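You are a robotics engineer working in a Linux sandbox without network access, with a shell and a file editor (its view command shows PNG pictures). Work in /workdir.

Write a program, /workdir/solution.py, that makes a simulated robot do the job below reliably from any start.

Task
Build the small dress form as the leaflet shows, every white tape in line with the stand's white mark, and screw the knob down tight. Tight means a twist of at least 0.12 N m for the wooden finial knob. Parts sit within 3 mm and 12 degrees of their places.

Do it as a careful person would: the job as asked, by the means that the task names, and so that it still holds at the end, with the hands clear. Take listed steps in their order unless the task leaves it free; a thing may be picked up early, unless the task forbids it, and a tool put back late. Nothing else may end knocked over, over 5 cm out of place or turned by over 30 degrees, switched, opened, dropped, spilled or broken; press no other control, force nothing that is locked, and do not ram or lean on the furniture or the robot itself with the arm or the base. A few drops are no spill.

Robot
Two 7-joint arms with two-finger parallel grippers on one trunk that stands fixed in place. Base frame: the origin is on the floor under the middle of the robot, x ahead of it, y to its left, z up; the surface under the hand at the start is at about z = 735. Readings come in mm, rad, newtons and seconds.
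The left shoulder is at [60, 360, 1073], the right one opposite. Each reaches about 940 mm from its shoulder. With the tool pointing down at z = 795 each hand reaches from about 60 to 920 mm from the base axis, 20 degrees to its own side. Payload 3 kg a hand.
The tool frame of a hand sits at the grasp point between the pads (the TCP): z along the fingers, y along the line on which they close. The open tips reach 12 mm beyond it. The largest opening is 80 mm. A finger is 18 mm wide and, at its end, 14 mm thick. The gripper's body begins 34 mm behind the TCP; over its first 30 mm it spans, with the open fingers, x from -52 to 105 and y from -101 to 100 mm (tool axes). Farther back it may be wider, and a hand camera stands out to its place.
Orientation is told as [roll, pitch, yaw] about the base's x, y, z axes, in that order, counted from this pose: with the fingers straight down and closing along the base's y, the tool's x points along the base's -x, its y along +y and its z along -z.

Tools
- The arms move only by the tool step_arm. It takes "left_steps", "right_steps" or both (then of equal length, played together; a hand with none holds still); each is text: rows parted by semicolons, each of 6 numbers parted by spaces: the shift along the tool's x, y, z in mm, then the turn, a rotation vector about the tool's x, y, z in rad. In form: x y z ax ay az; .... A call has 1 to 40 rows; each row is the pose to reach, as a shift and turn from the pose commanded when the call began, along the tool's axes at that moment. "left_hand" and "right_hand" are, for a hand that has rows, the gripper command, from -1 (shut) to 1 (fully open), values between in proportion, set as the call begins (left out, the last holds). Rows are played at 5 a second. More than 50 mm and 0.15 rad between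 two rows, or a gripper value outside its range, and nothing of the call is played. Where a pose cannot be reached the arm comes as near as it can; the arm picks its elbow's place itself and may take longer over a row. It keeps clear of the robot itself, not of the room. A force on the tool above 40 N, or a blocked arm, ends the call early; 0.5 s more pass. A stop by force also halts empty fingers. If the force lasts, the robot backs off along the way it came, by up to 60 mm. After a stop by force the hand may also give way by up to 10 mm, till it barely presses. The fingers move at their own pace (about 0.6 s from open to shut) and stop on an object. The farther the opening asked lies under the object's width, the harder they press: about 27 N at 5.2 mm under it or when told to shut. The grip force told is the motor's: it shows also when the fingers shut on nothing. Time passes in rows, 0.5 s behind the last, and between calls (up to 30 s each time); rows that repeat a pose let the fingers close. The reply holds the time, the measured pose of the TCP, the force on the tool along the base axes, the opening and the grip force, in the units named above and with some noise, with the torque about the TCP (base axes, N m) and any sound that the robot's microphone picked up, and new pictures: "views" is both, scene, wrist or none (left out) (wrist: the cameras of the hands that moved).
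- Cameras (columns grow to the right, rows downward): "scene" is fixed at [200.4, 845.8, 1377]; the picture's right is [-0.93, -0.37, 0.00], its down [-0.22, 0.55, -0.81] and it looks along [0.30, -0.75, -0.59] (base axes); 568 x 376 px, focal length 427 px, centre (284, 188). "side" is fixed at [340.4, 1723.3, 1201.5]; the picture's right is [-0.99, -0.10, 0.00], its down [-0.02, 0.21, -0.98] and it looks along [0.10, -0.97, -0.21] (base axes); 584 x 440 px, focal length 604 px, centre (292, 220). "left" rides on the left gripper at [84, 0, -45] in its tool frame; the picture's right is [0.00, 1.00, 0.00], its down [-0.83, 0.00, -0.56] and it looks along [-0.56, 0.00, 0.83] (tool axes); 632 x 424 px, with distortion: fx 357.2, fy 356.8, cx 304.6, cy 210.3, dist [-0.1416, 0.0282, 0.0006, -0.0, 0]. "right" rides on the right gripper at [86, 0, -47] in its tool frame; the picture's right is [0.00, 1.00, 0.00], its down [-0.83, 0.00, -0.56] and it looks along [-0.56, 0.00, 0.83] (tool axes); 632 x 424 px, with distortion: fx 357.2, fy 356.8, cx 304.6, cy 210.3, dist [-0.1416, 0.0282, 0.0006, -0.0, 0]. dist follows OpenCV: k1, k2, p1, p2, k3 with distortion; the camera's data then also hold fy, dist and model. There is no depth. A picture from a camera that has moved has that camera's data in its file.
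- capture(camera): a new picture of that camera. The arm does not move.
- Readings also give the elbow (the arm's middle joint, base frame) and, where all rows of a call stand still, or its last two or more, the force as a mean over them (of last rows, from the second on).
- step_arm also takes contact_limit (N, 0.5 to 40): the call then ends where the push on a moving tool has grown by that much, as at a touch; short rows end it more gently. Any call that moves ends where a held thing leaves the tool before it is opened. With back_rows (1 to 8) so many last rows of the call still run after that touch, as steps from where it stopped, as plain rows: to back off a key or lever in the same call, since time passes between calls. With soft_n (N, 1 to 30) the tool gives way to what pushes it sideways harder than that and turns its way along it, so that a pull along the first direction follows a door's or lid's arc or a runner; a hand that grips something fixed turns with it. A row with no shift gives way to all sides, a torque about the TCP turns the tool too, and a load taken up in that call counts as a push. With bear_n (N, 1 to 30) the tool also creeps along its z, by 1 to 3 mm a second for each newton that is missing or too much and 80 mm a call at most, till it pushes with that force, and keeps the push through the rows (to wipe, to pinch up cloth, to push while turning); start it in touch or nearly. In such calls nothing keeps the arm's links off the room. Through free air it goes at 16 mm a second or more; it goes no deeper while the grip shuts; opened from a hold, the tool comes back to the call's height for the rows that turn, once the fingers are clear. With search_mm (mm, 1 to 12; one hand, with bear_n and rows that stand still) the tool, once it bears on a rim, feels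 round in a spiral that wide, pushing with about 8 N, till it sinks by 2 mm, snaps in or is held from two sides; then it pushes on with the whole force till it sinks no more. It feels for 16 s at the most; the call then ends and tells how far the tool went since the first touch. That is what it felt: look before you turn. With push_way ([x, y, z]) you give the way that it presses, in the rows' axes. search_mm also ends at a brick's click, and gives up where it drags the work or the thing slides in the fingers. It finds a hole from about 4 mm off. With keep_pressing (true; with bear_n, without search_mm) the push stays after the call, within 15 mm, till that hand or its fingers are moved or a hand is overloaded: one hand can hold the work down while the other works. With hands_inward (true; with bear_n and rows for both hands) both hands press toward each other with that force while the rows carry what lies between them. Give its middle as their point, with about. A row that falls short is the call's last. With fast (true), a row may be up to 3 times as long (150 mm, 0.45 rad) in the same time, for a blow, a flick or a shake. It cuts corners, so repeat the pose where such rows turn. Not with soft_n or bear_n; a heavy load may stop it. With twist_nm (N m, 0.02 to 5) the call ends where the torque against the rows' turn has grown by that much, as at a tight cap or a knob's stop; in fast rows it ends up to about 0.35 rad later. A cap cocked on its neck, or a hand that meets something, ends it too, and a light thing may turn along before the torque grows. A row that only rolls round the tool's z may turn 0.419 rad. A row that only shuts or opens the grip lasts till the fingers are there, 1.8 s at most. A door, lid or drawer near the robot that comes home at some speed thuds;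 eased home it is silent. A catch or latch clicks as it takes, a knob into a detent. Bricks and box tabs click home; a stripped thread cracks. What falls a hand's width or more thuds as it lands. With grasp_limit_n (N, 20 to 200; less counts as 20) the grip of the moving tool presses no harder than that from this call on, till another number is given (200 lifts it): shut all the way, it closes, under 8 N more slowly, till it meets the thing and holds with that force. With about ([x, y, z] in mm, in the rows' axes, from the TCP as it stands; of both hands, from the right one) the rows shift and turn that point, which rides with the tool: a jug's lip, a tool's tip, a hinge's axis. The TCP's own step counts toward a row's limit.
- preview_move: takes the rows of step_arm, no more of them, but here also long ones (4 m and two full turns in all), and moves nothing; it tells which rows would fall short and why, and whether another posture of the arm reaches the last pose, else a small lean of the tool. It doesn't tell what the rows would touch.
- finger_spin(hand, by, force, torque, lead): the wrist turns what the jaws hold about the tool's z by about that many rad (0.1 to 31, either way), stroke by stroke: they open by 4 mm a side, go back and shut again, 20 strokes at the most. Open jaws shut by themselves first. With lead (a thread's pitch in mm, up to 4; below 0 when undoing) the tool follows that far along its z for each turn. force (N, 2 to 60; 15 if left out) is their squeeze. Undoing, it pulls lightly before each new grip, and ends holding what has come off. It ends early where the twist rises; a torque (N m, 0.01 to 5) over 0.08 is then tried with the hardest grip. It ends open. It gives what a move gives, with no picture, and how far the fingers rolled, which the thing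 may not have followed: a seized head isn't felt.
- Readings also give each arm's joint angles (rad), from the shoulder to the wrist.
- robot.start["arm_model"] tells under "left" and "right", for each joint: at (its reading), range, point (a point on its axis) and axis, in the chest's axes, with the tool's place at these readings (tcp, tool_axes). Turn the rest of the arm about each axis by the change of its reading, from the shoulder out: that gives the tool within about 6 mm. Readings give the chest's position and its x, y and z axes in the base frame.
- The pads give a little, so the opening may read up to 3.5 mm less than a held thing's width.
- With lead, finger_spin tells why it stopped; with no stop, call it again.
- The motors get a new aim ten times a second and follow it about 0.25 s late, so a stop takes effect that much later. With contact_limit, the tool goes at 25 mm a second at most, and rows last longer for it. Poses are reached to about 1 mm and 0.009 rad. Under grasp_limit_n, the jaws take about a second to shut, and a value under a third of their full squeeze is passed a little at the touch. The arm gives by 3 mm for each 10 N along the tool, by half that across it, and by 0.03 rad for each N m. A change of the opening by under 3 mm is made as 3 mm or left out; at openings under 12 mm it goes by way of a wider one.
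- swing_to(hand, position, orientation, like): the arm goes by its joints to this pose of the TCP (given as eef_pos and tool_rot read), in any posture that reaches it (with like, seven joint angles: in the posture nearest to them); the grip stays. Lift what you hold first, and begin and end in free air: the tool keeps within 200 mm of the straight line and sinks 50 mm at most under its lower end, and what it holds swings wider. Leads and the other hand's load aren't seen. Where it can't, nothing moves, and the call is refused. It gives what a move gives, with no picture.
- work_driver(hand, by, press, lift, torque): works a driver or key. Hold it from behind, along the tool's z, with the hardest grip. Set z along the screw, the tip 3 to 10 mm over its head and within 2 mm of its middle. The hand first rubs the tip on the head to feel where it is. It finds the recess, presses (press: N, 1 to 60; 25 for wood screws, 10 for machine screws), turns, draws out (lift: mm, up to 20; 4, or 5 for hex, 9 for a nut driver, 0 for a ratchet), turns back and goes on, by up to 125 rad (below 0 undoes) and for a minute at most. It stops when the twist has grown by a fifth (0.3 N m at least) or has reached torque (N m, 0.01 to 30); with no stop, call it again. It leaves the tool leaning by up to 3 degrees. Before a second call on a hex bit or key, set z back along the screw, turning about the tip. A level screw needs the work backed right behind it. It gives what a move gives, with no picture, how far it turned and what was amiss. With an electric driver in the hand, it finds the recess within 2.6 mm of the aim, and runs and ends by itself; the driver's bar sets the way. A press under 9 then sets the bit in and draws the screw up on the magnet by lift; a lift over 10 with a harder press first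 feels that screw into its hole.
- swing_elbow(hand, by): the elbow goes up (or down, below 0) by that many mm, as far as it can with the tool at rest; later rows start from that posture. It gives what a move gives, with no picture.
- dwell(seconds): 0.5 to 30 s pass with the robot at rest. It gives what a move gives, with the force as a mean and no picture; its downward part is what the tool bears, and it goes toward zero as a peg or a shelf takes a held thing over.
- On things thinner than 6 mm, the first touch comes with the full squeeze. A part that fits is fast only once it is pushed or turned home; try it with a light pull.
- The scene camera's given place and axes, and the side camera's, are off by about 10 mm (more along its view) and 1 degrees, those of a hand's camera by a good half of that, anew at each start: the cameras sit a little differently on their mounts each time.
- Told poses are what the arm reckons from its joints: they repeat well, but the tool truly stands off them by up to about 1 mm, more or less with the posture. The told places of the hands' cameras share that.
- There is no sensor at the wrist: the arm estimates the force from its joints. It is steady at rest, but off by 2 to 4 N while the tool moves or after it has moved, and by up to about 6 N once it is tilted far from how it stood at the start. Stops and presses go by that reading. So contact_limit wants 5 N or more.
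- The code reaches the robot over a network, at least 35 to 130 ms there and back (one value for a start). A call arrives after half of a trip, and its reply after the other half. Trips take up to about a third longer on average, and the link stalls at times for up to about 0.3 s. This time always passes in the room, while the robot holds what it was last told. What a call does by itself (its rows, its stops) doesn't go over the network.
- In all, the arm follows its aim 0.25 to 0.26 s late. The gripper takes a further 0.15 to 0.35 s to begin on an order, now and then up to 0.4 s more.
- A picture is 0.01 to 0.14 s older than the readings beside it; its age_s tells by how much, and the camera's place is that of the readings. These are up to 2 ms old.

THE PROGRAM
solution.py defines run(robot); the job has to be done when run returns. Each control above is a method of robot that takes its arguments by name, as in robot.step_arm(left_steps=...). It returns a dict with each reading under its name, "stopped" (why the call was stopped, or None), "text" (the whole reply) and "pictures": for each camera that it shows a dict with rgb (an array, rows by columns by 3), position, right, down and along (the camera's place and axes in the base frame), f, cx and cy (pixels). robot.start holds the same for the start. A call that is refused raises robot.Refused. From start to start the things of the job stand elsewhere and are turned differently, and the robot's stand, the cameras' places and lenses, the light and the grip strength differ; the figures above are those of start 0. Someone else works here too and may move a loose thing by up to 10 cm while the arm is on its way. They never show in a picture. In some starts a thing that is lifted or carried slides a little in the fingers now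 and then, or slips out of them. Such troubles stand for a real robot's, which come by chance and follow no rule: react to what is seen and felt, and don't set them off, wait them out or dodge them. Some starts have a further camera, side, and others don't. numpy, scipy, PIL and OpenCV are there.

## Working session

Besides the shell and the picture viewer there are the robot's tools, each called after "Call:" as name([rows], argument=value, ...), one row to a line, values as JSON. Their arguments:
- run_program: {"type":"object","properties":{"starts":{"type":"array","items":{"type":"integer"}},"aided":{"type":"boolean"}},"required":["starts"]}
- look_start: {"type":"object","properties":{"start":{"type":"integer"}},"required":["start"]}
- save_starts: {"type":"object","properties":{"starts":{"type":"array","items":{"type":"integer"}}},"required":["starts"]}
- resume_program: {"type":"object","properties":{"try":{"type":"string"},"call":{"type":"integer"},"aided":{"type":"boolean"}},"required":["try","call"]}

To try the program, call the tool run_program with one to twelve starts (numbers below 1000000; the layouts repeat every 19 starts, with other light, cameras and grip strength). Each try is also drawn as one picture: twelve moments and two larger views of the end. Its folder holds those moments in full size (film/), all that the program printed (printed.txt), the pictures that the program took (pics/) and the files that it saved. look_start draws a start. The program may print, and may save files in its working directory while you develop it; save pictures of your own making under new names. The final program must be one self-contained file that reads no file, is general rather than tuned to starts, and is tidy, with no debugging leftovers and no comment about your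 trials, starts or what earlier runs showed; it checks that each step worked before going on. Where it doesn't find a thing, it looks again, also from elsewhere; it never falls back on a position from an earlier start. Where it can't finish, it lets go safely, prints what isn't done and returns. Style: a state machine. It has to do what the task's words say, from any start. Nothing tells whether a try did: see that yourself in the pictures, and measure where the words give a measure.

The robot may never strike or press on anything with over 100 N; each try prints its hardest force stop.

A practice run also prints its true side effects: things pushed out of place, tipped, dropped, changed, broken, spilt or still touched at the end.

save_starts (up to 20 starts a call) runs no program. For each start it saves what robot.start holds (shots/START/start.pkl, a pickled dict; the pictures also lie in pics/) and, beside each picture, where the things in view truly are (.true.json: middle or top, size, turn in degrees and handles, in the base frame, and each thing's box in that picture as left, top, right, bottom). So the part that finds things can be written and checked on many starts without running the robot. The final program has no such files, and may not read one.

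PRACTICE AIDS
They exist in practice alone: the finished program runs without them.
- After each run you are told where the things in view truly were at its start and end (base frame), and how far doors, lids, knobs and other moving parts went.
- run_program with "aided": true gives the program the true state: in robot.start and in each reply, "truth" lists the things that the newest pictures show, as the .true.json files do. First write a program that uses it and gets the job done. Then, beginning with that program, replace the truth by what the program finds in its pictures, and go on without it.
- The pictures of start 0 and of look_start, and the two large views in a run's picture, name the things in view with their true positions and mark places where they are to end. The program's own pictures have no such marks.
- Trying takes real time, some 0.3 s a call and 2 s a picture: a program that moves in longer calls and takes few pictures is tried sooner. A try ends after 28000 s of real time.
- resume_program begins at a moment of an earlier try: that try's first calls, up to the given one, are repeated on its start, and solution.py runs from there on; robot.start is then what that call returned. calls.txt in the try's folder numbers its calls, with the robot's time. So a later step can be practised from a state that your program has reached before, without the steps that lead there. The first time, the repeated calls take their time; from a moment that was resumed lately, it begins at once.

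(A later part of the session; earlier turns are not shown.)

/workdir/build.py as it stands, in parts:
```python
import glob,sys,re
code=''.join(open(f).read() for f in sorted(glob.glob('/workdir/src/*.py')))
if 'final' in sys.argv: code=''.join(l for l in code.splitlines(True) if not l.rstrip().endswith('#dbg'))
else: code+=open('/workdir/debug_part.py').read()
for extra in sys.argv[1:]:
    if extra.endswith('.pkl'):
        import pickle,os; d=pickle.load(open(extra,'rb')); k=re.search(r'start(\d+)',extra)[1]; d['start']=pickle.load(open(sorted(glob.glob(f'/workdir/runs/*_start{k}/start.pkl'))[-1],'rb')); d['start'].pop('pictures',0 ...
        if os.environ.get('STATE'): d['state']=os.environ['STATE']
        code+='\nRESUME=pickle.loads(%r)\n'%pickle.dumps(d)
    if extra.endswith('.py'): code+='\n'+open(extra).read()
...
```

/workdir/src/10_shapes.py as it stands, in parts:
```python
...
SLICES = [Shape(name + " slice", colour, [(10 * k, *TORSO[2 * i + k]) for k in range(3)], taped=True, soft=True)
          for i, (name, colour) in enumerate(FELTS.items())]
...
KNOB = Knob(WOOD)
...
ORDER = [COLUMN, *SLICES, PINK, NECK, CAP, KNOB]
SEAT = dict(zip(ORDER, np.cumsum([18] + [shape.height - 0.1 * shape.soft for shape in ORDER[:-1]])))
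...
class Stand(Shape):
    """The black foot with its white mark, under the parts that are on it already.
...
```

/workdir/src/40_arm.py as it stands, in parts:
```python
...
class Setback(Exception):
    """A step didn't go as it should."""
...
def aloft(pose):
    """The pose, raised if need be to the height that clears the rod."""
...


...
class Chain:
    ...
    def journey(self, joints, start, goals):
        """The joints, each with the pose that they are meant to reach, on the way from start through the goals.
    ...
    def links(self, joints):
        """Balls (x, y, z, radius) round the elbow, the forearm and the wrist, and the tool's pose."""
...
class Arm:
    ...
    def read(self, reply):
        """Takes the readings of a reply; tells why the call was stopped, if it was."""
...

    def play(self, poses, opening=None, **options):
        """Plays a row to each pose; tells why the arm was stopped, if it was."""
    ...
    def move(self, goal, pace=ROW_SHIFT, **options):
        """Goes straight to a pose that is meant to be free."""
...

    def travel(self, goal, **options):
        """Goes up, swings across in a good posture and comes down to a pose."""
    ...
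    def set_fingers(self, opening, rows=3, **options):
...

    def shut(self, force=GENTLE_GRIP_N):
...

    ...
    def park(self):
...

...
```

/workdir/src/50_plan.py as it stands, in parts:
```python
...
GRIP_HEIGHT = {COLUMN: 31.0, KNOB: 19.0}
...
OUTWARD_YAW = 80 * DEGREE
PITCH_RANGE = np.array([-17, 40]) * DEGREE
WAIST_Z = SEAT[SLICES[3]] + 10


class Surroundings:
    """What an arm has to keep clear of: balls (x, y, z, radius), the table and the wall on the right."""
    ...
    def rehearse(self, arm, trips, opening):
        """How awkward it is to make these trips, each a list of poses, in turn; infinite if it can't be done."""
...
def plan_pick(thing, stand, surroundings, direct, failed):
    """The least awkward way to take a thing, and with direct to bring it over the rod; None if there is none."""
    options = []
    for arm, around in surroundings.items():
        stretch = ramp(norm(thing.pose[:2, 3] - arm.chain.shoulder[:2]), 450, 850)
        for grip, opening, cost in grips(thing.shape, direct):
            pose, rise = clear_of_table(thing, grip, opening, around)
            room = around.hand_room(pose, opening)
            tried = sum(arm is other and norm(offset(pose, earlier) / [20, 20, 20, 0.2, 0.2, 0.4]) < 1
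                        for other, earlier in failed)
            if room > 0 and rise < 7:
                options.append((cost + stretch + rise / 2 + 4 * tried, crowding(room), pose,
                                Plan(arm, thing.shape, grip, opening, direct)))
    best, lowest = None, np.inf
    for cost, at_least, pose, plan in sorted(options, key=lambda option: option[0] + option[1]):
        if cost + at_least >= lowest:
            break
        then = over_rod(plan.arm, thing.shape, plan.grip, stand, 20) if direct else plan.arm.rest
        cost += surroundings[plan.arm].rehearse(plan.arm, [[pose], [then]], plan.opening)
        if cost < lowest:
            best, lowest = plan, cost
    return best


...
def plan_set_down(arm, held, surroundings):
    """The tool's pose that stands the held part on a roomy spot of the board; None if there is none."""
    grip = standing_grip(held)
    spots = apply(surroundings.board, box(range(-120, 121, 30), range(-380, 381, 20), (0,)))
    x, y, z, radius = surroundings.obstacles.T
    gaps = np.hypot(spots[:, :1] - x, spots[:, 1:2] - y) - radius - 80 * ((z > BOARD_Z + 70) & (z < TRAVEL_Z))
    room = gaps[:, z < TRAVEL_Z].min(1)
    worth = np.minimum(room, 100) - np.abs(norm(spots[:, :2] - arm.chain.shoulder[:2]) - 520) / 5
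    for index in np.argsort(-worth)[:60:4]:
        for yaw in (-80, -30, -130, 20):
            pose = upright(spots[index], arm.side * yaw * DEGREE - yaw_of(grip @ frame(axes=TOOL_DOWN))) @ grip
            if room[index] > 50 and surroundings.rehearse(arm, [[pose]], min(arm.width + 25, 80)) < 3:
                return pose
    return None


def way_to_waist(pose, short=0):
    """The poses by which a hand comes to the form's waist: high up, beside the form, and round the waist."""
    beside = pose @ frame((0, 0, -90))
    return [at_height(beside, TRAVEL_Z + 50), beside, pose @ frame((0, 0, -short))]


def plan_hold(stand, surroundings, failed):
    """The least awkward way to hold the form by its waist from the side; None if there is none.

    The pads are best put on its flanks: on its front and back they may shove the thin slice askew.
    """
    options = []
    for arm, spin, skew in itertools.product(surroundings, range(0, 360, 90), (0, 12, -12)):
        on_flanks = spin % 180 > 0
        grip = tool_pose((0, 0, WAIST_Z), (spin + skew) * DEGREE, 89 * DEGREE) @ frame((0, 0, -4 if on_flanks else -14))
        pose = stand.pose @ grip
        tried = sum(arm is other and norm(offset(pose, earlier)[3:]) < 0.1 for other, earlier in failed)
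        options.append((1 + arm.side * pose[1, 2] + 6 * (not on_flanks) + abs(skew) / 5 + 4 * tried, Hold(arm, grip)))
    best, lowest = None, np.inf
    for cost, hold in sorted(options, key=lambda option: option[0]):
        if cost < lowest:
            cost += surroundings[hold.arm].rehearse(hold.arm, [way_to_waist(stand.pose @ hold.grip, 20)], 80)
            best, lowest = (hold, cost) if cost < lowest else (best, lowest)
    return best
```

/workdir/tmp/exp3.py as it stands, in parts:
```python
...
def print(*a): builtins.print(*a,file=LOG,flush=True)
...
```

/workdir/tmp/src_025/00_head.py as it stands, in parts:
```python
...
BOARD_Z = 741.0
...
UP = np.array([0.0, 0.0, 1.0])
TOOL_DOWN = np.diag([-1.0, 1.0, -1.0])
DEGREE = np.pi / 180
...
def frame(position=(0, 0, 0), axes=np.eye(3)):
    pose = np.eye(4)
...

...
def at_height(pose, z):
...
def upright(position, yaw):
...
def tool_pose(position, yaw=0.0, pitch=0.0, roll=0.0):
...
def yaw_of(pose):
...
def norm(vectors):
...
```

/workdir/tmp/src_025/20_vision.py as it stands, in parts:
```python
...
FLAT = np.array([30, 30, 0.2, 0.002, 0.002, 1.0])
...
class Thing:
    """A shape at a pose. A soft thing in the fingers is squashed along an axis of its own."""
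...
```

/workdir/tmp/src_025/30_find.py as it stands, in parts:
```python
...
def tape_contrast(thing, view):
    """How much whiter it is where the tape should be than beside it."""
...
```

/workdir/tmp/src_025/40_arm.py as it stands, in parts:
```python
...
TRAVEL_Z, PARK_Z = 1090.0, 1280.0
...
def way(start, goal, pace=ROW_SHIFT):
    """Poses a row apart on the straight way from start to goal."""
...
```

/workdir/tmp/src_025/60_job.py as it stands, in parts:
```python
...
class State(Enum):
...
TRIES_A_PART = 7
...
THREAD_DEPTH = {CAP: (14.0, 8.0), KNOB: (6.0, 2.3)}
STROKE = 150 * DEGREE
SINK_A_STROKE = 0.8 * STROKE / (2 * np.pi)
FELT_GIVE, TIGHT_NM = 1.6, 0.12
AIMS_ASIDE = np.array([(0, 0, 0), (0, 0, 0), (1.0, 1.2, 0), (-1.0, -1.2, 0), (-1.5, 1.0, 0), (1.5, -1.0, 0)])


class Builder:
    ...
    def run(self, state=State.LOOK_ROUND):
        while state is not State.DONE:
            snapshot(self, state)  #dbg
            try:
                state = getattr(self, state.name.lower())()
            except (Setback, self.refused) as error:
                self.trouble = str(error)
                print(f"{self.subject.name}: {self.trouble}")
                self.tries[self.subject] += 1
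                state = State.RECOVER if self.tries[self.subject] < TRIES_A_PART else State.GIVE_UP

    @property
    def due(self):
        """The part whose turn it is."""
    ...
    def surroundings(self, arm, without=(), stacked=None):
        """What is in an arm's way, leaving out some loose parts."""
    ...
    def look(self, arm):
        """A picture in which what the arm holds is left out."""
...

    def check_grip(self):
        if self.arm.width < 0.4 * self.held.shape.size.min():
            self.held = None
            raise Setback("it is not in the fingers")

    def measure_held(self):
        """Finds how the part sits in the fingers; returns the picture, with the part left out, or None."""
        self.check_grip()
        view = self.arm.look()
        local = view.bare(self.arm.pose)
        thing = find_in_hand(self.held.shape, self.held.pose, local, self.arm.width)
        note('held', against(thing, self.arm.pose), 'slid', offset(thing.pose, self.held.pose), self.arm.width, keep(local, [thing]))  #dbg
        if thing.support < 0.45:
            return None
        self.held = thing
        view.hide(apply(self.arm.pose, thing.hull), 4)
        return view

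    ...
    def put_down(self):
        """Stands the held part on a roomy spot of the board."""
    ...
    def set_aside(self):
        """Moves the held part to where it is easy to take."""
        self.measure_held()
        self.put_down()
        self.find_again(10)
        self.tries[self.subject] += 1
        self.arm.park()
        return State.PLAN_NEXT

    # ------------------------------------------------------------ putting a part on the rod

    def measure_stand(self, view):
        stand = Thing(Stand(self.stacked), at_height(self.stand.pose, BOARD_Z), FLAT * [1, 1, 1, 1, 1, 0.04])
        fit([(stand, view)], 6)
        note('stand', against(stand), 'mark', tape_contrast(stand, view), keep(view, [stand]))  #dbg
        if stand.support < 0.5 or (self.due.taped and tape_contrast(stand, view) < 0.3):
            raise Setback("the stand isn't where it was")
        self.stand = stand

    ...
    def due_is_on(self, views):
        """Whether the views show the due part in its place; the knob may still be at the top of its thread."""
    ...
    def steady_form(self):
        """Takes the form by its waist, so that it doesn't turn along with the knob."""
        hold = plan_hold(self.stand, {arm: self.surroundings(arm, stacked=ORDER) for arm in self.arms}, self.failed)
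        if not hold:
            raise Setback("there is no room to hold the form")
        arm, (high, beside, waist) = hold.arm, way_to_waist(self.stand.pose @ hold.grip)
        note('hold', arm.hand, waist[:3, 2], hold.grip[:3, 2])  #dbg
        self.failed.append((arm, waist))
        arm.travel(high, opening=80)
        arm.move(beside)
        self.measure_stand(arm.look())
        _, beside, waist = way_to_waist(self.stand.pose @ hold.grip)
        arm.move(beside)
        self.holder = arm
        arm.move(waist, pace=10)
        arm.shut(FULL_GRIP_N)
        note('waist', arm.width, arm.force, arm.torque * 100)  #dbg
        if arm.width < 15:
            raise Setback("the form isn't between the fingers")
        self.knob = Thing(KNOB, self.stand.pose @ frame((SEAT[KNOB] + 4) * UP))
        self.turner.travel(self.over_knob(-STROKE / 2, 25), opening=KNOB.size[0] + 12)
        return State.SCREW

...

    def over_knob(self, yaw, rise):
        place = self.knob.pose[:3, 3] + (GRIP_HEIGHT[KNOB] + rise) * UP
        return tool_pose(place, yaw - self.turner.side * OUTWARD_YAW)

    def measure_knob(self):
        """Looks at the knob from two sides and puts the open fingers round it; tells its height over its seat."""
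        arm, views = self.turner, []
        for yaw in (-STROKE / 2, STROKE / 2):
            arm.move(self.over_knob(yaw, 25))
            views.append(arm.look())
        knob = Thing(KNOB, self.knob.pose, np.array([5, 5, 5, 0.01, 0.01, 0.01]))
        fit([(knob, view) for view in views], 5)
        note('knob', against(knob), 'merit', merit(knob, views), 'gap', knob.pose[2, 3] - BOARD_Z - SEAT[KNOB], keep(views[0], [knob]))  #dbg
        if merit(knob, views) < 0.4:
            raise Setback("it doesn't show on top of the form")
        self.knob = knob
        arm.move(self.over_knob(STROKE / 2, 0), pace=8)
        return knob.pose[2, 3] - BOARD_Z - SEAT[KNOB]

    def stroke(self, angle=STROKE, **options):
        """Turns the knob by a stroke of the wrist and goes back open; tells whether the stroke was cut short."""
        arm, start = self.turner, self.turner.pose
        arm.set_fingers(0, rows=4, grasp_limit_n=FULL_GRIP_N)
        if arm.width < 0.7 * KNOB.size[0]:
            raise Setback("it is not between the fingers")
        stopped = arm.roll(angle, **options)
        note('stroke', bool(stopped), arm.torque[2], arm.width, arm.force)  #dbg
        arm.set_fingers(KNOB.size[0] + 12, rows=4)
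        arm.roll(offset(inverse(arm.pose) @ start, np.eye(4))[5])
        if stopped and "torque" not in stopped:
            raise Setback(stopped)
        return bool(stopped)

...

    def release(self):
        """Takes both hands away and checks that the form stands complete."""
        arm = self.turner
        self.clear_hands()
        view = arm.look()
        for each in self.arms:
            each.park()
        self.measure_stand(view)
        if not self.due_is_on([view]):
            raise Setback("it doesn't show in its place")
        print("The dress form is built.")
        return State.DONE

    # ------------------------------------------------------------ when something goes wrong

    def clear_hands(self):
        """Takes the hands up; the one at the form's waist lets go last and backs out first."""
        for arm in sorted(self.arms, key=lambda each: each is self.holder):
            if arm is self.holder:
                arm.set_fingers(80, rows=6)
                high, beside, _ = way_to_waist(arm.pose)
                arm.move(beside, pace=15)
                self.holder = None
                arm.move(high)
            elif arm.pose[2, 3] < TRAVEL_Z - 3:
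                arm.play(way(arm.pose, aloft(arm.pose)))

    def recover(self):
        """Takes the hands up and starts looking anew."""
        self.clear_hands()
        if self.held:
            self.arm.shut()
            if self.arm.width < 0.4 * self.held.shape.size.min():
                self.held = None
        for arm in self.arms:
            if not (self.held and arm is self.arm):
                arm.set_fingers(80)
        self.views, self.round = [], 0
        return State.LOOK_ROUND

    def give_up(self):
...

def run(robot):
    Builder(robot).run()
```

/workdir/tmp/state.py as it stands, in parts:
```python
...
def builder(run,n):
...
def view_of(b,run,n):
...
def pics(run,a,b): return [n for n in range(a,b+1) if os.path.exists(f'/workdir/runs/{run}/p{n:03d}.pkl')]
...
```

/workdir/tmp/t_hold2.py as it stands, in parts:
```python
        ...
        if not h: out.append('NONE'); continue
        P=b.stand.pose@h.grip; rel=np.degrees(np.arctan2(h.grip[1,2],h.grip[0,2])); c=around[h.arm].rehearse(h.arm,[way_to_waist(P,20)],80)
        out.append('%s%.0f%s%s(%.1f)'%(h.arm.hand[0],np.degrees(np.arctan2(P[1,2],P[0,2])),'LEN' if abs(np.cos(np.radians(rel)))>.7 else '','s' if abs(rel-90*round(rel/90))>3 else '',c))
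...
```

```bash
cd /workdir && python - <<'EOF'
import re
p='src/50_plan.py'; s=open(p).read()
s=s.replace('''WAIST_Z = SEAT[SLICES[3]] + 10
''','''WAIST_Z = SEAT[SLICES[3]] + 10
STROKE = 150 * DEGREE
''')
old=s[s.index("    for index in np.argsort(-worth)[:60:4]:"):s.index("def way_to_waist")]
new='''    best, lowest = None, np.inf
    for index, yaw in itertools.product(np.argsort(-worth)[:60:4], (-80, -30, -130, 20)):
        if room[index] > 50 and lowest > 3:
            pose = upright(spots[index], arm.side * yaw * DEGREE - yaw_of(grip @ frame(axes=TOOL_DOWN))) @ grip
            cost = surroundings.rehearse(arm, [[pose]], min(arm.width + 25, 80))
            best, lowest = (pose, cost) if cost < lowest else (best, lowest)
    return best


'''
s=s.replace(old,new)
s=s.replace('''def plan_hold(stand''','''def over_knob(arm, knob, yaw, rise):
    """The tool's pose rise mm over its grip on the knob, turned by yaw from the middle of a stroke."""
    return tool_pose(knob[:3, 3] + (GRIP_HEIGHT[KNOB] + rise) * UP, yaw - arm.side * OUTWARD_YAW)


def rehearse_hold(hold, stand, surroundings):
    """How awkward it is for one arm to take the form's waist and for the other to turn the knob meanwhile."""
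    holder, goals = hold.arm, way_to_waist(stand.pose @ hold.grip, 20)
    cost = surroundings[holder].rehearse(holder, [goals], 80)
    if cost == np.inf:
        return cost
    joints, _ = list(holder.chain.journey(holder.joints, holder.pose, goals))[-1]
    turner, around = next((arm, around) for arm, around in surroundings.items() if arm is not holder)
    around = Surroundings(around.board, [around.obstacles, holder.chain.links(joints)[0]])
    knob = stand.pose @ frame(SEAT[KNOB] * UP)
    return cost + around.rehearse(turner, [[over_knob(turner, knob, yaw, 25) for yaw in (-STROKE / 2, STROKE / 2)]], 80)


def plan_hold(stand''')
s=s.replace('''            cost += surroundings[hold.arm].rehearse(hold.arm, [way_to_waist(stand.pose @ hold.grip, 20)], 80)
''','''            cost += rehearse_hold(hold, stand, surroundings)
''')
open(p,'w').write(s)

p='src/60_job.py'; s=open(p).read()
s=s.replace("STROKE = 150 * DEGREE\n","")
s=s.replace('''                self.trouble = str(error)
                print(f"{self.subject.name}: {self.trouble}")
                self.tries[self.subject] += 1
                state = State.RECOVER if self.tries[self.subject] < TRIES_A_PART else State.GIVE_UP
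''','''                state = self.another_try(str(error), State.RECOVER)

    def another_try(self, trouble, state):
        """Counts a try for the part in hand; leads to the state as long as it has tries left."""
        print(f"{self.subject.name}: {trouble}")
        self.trouble = trouble
        self.tries[self.subject] += 1
        return state if self.tries[self.subject] < TRIES_A_PART else State.GIVE_UP
''')
s=s.replace("        if thing.support < 0.45:\n            return None\n","        if thing.support < max(0.2, 0.45 - 0.08 * self.tries[thing.shape]):\n            return None\n")
s=s.replace('''        self.tries[self.subject] += 1
        self.arm.park()
        return State.PLAN_NEXT
''','''        self.arm.park()
        return self.another_try("it was set aside to be taken anew", State.PLAN_NEXT)
''')
s=s.replace('''    def measure_stand(self, view):
        stand = Thing(Stand(self.stacked), at_height(self.stand.pose, BOARD_Z), FLAT * [1, 1, 1, 1, 1, 0.04])
''','''    def measure_stand(self, view, spread=STAND_FROM_ABOVE):
        """Checks that the stand is where it was, and measures its place; the hips hide its mark later on."""
        stand = Thing(Stand(self.stacked), upright([*self.stand.pose[:2, 3], BOARD_Z], yaw_of(self.stand.pose)), spread)
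''')
s=s.replace("(self.due.taped and tape_contrast(stand, view) < 0.3)","(self.due in SLICES[:3] and tape_contrast(stand, view) < 0.3)")
s=s.replace("FELT_GIVE, TIGHT_NM = 1.6, 0.12\n","""FELT_GIVE, TIGHT_NM = 1.6, 0.12
STAND_FROM_ABOVE = np.array([30, 30, 0.2, 0.002, 0.002, 0.04])
STAND_FROM_THE_SIDE = np.array([0.7, 0.7, 3, 0.005, 0.005, 0.01])
""")
s=s.replace('''        self.measure_stand(arm.look())
''','''        self.measure_stand(arm.look(), STAND_FROM_THE_SIDE)
''')
s=s.replace('''        self.turner.travel(self.over_knob(-STROKE / 2, 25), opening=KNOB.size[0] + 12)''','''        self.turner.travel(over_knob(self.turner, self.knob.pose, -STROKE / 2, 25), opening=KNOB_OPENING)''')
old=s[s.index("    def over_knob(self"):s.index("    def measure_knob")]
s=s.replace(old,"")
s=s.replace("self.over_knob(yaw, 25)","over_knob(arm, self.knob.pose, yaw, 25)").replace("self.over_knob(STROKE / 2, 0)","over_knob(arm, knob.pose, STROKE / 2, 0)")
s=s.replace("arm.set_fingers(KNOB.size[0] + 12, rows=4)","arm.set_fingers(KNOB_OPENING, rows=4)")
s=s.replace("SINK_A_STROKE =","KNOB_OPENING = KNOB.size[0] + 12\nSINK_A_STROKE =")
old=s[s.index("    def release(self):"):s.index("def run(robot)")]
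new='''    def release(self):
        """Takes both hands away and checks that the form stands complete."""
        arm = self.turner
        self.clear_hands()
        arm.travel(aloft(over_knob(arm, self.knob.pose, 0, 0)))
        view = arm.look()
        arm.park()
        self.measure_stand(view)
        if not self.due_is_on([view]):
            raise Setback("it doesn't show in its place")
        print("The dress form is built.")
        return State.DONE

    # ------------------------------------------------------------ when something goes wrong

    def clear_hands(self):
        """Takes the hands up; one at the form's waist backs out when the other has left."""
        if self.holder:
            self.turner.set_fingers(KNOB_OPENING, rows=4)
            self.holder.set_fingers(80, rows=6)
        for arm in self.arms:
            if arm is not self.holder and arm.pose[2, 3] < TRAVEL_Z - 3:
                arm.play(way(arm.pose, aloft(arm.pose)))
        if self.holder:
            self.turner.park()
            arm, self.holder = self.holder, None
            high, beside, _ = way_to_waist(arm.pose)
            arm.move(beside, pace=15)
            arm.move(high)
            arm.park()
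        if self.held:
            self.arm.shut()
            self.held = self.held if self.is_holding() else None

    def recover(self):
        """Takes the hands up and starts looking anew."""
        self.clear_hands()
        for arm in self.arms:
            if not (self.held and arm is self.arm):
                arm.set_fingers(80)
        self.views, self.round = [], 0
        return State.LOOK_ROUND

    def give_up(self):
        """Sets down what is held, takes the hands away and tells what isn't done."""
        try:
            self.clear_hands()
            if self.held:
                self.put_down()
            for arm in self.arms:
                arm.park()
        except (Setback, self.refused) as error:
            print(f"Couldn't take the hands away: {error}.")
        print(f"Not done, as {self.trouble}. Not in place: "
              + ", ".join(shape.name for shape in ORDER[len(self.stacked):]))
        return State.DONE


'''
s=s.replace(old,new)
s=s.replace('''    def check_grip(self):
        if self.arm.width < 0.4 * self.held.shape.size.min():
''','''    def is_holding(self):
        return self.arm.width > 0.4 * self.held.shape.size.min()

    def check_grip(self):
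        if not self.is_holding():
''')
open(p,'w').write(s)
EOF
python build.py
sed -i 's/c=around\[h.arm\].rehearse(h.arm,\[way_to_waist(P,20)\],80)/c=rehearse_hold(h,b.stand,around)/' tmp/t_hold2.py
(python tmp/t_hold2.py 0 1 2 3 4 5 6 7 8 9 > tmp/o1.txt &  python tmp/t_hold2.py 10 11 12 13 14 15 16 17 18 > tmp/o2.txt; wait); cat tmp/o1.txt tmp/o2.txt
```

```text
1775 lines
0 [506.   8.] l22(1.6) l-90(1.6) r110(1.7) r130(2.5) r-30(1.6) l-10(1.9) r10(1.7) l30(1.6) l-130(2.7) l-110(1.7)
1 [329.  39.] r101s(2.3) r102s(2.2) r110(1.6) r130(1.7) r-30(2.1) r-10(1.6) r10(2.0) l30(1.8) l-130(2.4) l-110(1.7)
2 [520. -60.] l-0(1.6) r90(1.6) l-70(1.6) r-50(1.7) r-30(1.6) l-10(1.6) l10(1.6) l30(1.6) r50(2.8) l-110(1.7)
3 [472.  73.] r104(1.6) r90(1.6) r110(1.7) r-50(2.4) r-30(1.6) r-10(1.6) r10(1.6) l30(1.6) l50(1.8) r70(1.7)
4 [474. -13.] l-9(1.8) l-90(1.6) r110(1.6) r130(2.4) r-30(1.6) l-10(1.9) l10(1.6) l30(1.6) l-130(2.9) l-110(1.6)
5 [471. 108.] r-15(1.6) r90(1.6) r110(1.7) r118s(2.3) r-30(1.6) r-10(1.6) r10(1.6) r30(2.3) l50(1.8) l-110(1.9)
6 [573. -58.] l-0(1.6) l-90(1.6) l-70(1.6) r-50(1.6) r-30(1.6) l-10(1.6) l10(1.6) l30(1.6) r50(2.1) r70(1.6)
7 [613. -28.] r91(1.6) r90(1.6) r110(1.6) r130(2.6) r-30(1.6) l-10(1.6) l10(1.6) l30(1.6) r50(2.3) r70(1.6)
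8 [464. -77.] l-115(1.6) l-90(1.6) r110(1.6) r-50(1.9) l-30(2.5) l-10(1.6) l10(1.6) l30(1.6) l50(2.5) l-110(1.7)
9 [470.  40.] r-0(1.6) r90(1.6) r110(2.1) r-50(3.5) r-30(1.6) r-10(1.6) r10(1.6) l30(1.6) l50(2.3) r70(1.9)
10 [ 578. -181.] l-103(1.6) r90(1.6) l-70(1.7) l-62s(3.3) l-30(2.9) l-10(1.6) l10(1.6) l30(1.6) r50(2.1) r70(1.6)
11 [503. -22.] l24(1.6) r90(1.6) l-70(1.7) r130(3.1) r-30(1.6) l-10(1.6) l10(1.6) l30(1.6) l-130(3.0) l-110(1.7)
12 [484.  86.] l-88(1.6) l-90(1.6) r110(1.6) r130(1.7) r-30(1.6) r-10(1.6) r10(1.6) l30(1.6) l50(1.7) r70(1.7)
13 [504. -40.] r129(3.3) r90(1.6) l-70(1.6) r-50(1.8) r-30(1.6) l-10(1.6) l10(1.6) l30(1.6) r50(3.0) l-110(1.6)
14 [ 572. -145.] l3(1.6) r90(1.6) l-70(1.6) r-50(3.4) r-30(1.6) l-10(1.6) l10(1.6) l30(1.6) r50(2.1) r70(1.6)
15 [469. -36.] l15(1.6) l-90(1.6) r110(1.6) r130(2.6) r-30(1.6) l-10(1.7) l10(1.6) l30(1.6) l-130(2.2) l-110(1.6)
16 [524. -34.] r81(1.6) r90(1.6) l-70(1.6) r-50(1.6) r-30(1.6) l-10(1.6) l10(1.6) l30(1.6) l-130(1.9) l-110(1.6)
17 [401. 207.] r92(1.7) r90(1.7) r110(1.8) r130(1.8) r150(1.8) r2s(1.9) r10(1.7) r30(1.7) r38s(2.4) l-110(3.5)
18 [570. -60.] l-0(1.6) l-90(1.6) l-70(1.6) r-50(1.6) r-30(1.6) l-10(1.6) l10(1.6) l30(1.6) r50(2.1) r70(1.6)
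```

```bash
cd /workdir/tmp && cat > t_side.py <<'EOF'
import state
from state import *
state.note=lambda *a:None
for run in sorted(os.path.basename(p) for p in glob.glob('/workdir/runs/02[35]_start*')):
    L=[l for l in open(f'/workdir/runs/{run}/log.txt') if 'STEADY_FORM' in l]
    if not L: continue
    n=int(L[0].split()[0]); out=[]
    for sp in (STAND_FROM_ABOVE,STAND_FROM_THE_SIDE,np.array([0.3,0.3,3,.005,.005,.01]),np.array([0.5,0.5,5,.02,.02,.01])):
        b=builder(run,n); v=view_of(b,run,pics(run,n+1,n+8)[0]); t=state._D['truth']['iron dress form stand']; h=v.told[:3,2]*[1,1,0]; h/=norm(h); side=np.cross(UP,h)
        e=lambda:'%.1f %.1f'%tuple(np.array([h[:2],side[:2]])@(b.stand.pose[:2,3]-t['centre'][:2]))
        if not out: out.append('before '+e())
        try: b.measure_stand(v,sp); out.append(e()+' z%.1f s%.2f'%(b.stand.pose[2,3]-741,b.stand.support))
        except Setback as x: out.append(str(x))
    print(run,' | '.join(out))
EOF
python t_side.py; python t_stock.py 2>&1 | tail -3; sed -n 1,40p t_stock.py
```

```text
023_start1 before 0.2 0.2 | -0.0 -1.0 z-0.2 s0.70 | 0.5 -0.9 z-0.8 s0.81 | 0.4 -0.2 z-0.8 s0.76 | 0.7 -0.6 z-0.6 s0.81
023_start10 before 1.3 -0.1 | -0.9 0.2 z0.0 s0.85 | -0.3 0.2 z0.0 s0.82 | 1.0 0.0 z-0.6 s0.65 | 0.7 0.1 z0.6 s0.76
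023_start11 before 2.0 -0.8 | 1.0 -1.6 z-0.2 s0.75 | 1.7 -1.5 z-0.4 s0.73 | 2.0 -1.0 z-0.5 s0.72 | 2.1 -1.1 z-0.2 s0.73
023_start13 before 0.5 -0.6 | 0.9 -0.1 z-0.2 s0.81 | 1.0 -0.3 z-0.4 s0.83 | 0.8 -0.4 z-0.5 s0.82 | 0.9 -0.3 z-0.5 s0.82
023_start3 before -0.7 -0.1 | 0.5 -0.8 z-0.2 s0.77 | 0.4 -0.6 z-0.4 s0.77 | -0.3 -0.3 z-0.5 s0.72 | -0.2 -0.4 z-0.7 s0.73
023_start6 before 0.3 -0.2 | -0.8 0.2 z0.2 s0.80 | -0.6 -0.0 z0.6 s0.83 | -0.0 -0.1 z0.5 s0.83 | -0.3 -0.1 z0.9 s0.84
023_start8 before 0.9 0.9 | 0.3 -1.6 z0.0 s0.86 | 0.7 -0.9 z0.2 s0.85 | 0.8 0.5 z0.3 s0.68 | 0.9 -0.2 z0.6 s0.77
025_start0 before -1.3 1.9 | -2.3 2.1 z-0.1 s0.66 | -1.0 2.0 z-1.1 s0.79 | -1.1 2.0 z-1.1 s0.79 | -1.0 2.0 z-0.9 s0.80
025_start12 before 0.3 -0.3 | 0.5 -0.3 z-0.2 s0.73 | 0.9 -0.3 z-0.8 s0.84 | 0.6 -0.3 z-0.8 s0.82 | 0.8 -0.3 z-0.8 s0.83
025_start2 before -0.7 -0.9 | -0.5 0.9 z0.1 s0.78 | -0.5 0.2 z0.3 s0.78 | -0.6 -0.6 z0.5 s0.74 | -0.6 -0.4 z0.6 s0.76
025_start4 before -1.2 0.5 | -1.8 -1.3 z-0.2 s0.83 | -1.2 -0.6 z-0.6 s0.86 | -1.2 0.1 z-0.6 s0.80 | -1.2 -0.1 z-0.5 s0.82
025_start5 before 0.1 0.2 | -0.3 -0.7 z-0.1 s0.85 | -0.1 -0.4 z-0.2 s0.87 | -0.0 -0.0 z-0.2 s0.86 | 0.0 -0.1 z-0.0 s0.86
025_start7 before -1.6 1.2 | -3.2 -0.9 z-0.1 s0.62 | -2.0 -0.5 z-1.2 s0.81 | -1.7 0.9 z-1.2 s0.62 | -1.7 0.4 z-1.1 s0.68
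025_start9 before -0.5 -1.0 | -0.5 -0.4 z-0.1 s0.79 | -0.4 -0.7 z-0.2 s0.78 | -0.4 -0.9 z-0.2 s0.78 | -0.4 -0.8 z-0.2 s0.79
import state
from state import *
import time
for run in sys.argv[1:]:
    L=[l for l in open(f'/workdir/runs/{run}/log.txt') if 'TAKE_STOCK' in l]; n=int(L[0].split()[0])
    b=builder(run,n); b.views=[view_of(b,run,k) for k in pics(run,0,n)]; b.round=1; out=[]
    def note(*a):
        if a[0] in (' ','stand'):
            s=a[1]; e=np.array(s.split('ERR [')[1].split(']')[0].split(),float); tl=float(s.split('tilt ')[1].split()[0]); T=float(s.split(' T')[-1]); y=s.split('ERR [')[1].split(']')[1].split('T')[0].strip()
            if norm(e)>3 or abs(tl-T)>3 or (y and abs(float(y))>3): out.append(s)
    state.note=note
    t=time.time(); st=b.take_stock(); print(run,st,len(b.loose),'%.0fs'%(time.time()-t),*out,sep='\n   ' if out else ' ')
```

```bash
cd /workdir/tmp && (python t_stock.py 025_start0 025_start2 025_start4 025_start5 025_start7 025_start9 025_start12 > o1.txt & python t_stock.py 025_start14 023_start1 023_start3 023_start6 023_start8 023_start10 023_start11 023_start13 > o2.txt; wait); cat o1.txt o2.txt; cd ..; python build.py
```

```text
025_start0 State.PLAN_NEXT 12 15s
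025_start2 State.PLAN_NEXT 12 15s
025_start4 State.PLAN_NEXT 12 15s
025_start5 State.PLAN_NEXT 12 15s
025_start7 State.PLAN_NEXT 12 17s
025_start9 State.PLAN_NEXT 12 15s
025_start12 State.PLAN_NEXT 12 14s
025_start14 State.PLAN_NEXT 12 15s
023_start1 State.PLAN_NEXT 12 16s
023_start3 State.PLAN_NEXT 12 14s
023_start6
   State.PLAN_NEXT
   12
   16s
   yellow slice [447.7 -507.9 750.0] yaw -134 tilt 6 s0.94 ERR [-0.3 -1.9 -0.0] -3.1 T9
023_start8 State.PLAN_NEXT 12 16s
023_start10
   State.PLAN_NEXT
   12
   15s
   orange slice [620.1 89.3 751.0] yaw 172 tilt 0 s0.71 ERR [-1.9 -2.7 -0.0] 1.4 T0
   purple slice [535.2 -656.2 751.0] yaw 176 tilt 0 s0.96 ERR [-0.8 -3.2 -0.0] 1.2 T0
   yellow slice [422.4 -740.0 751.0] yaw 158 tilt 0 s0.93 ERR [-1.6 -4.0 -0.0] 0.9 T0
023_start11 State.PLAN_NEXT 12 14s
023_start13 State.PLAN_NEXT 12 14s
1775 lines
```

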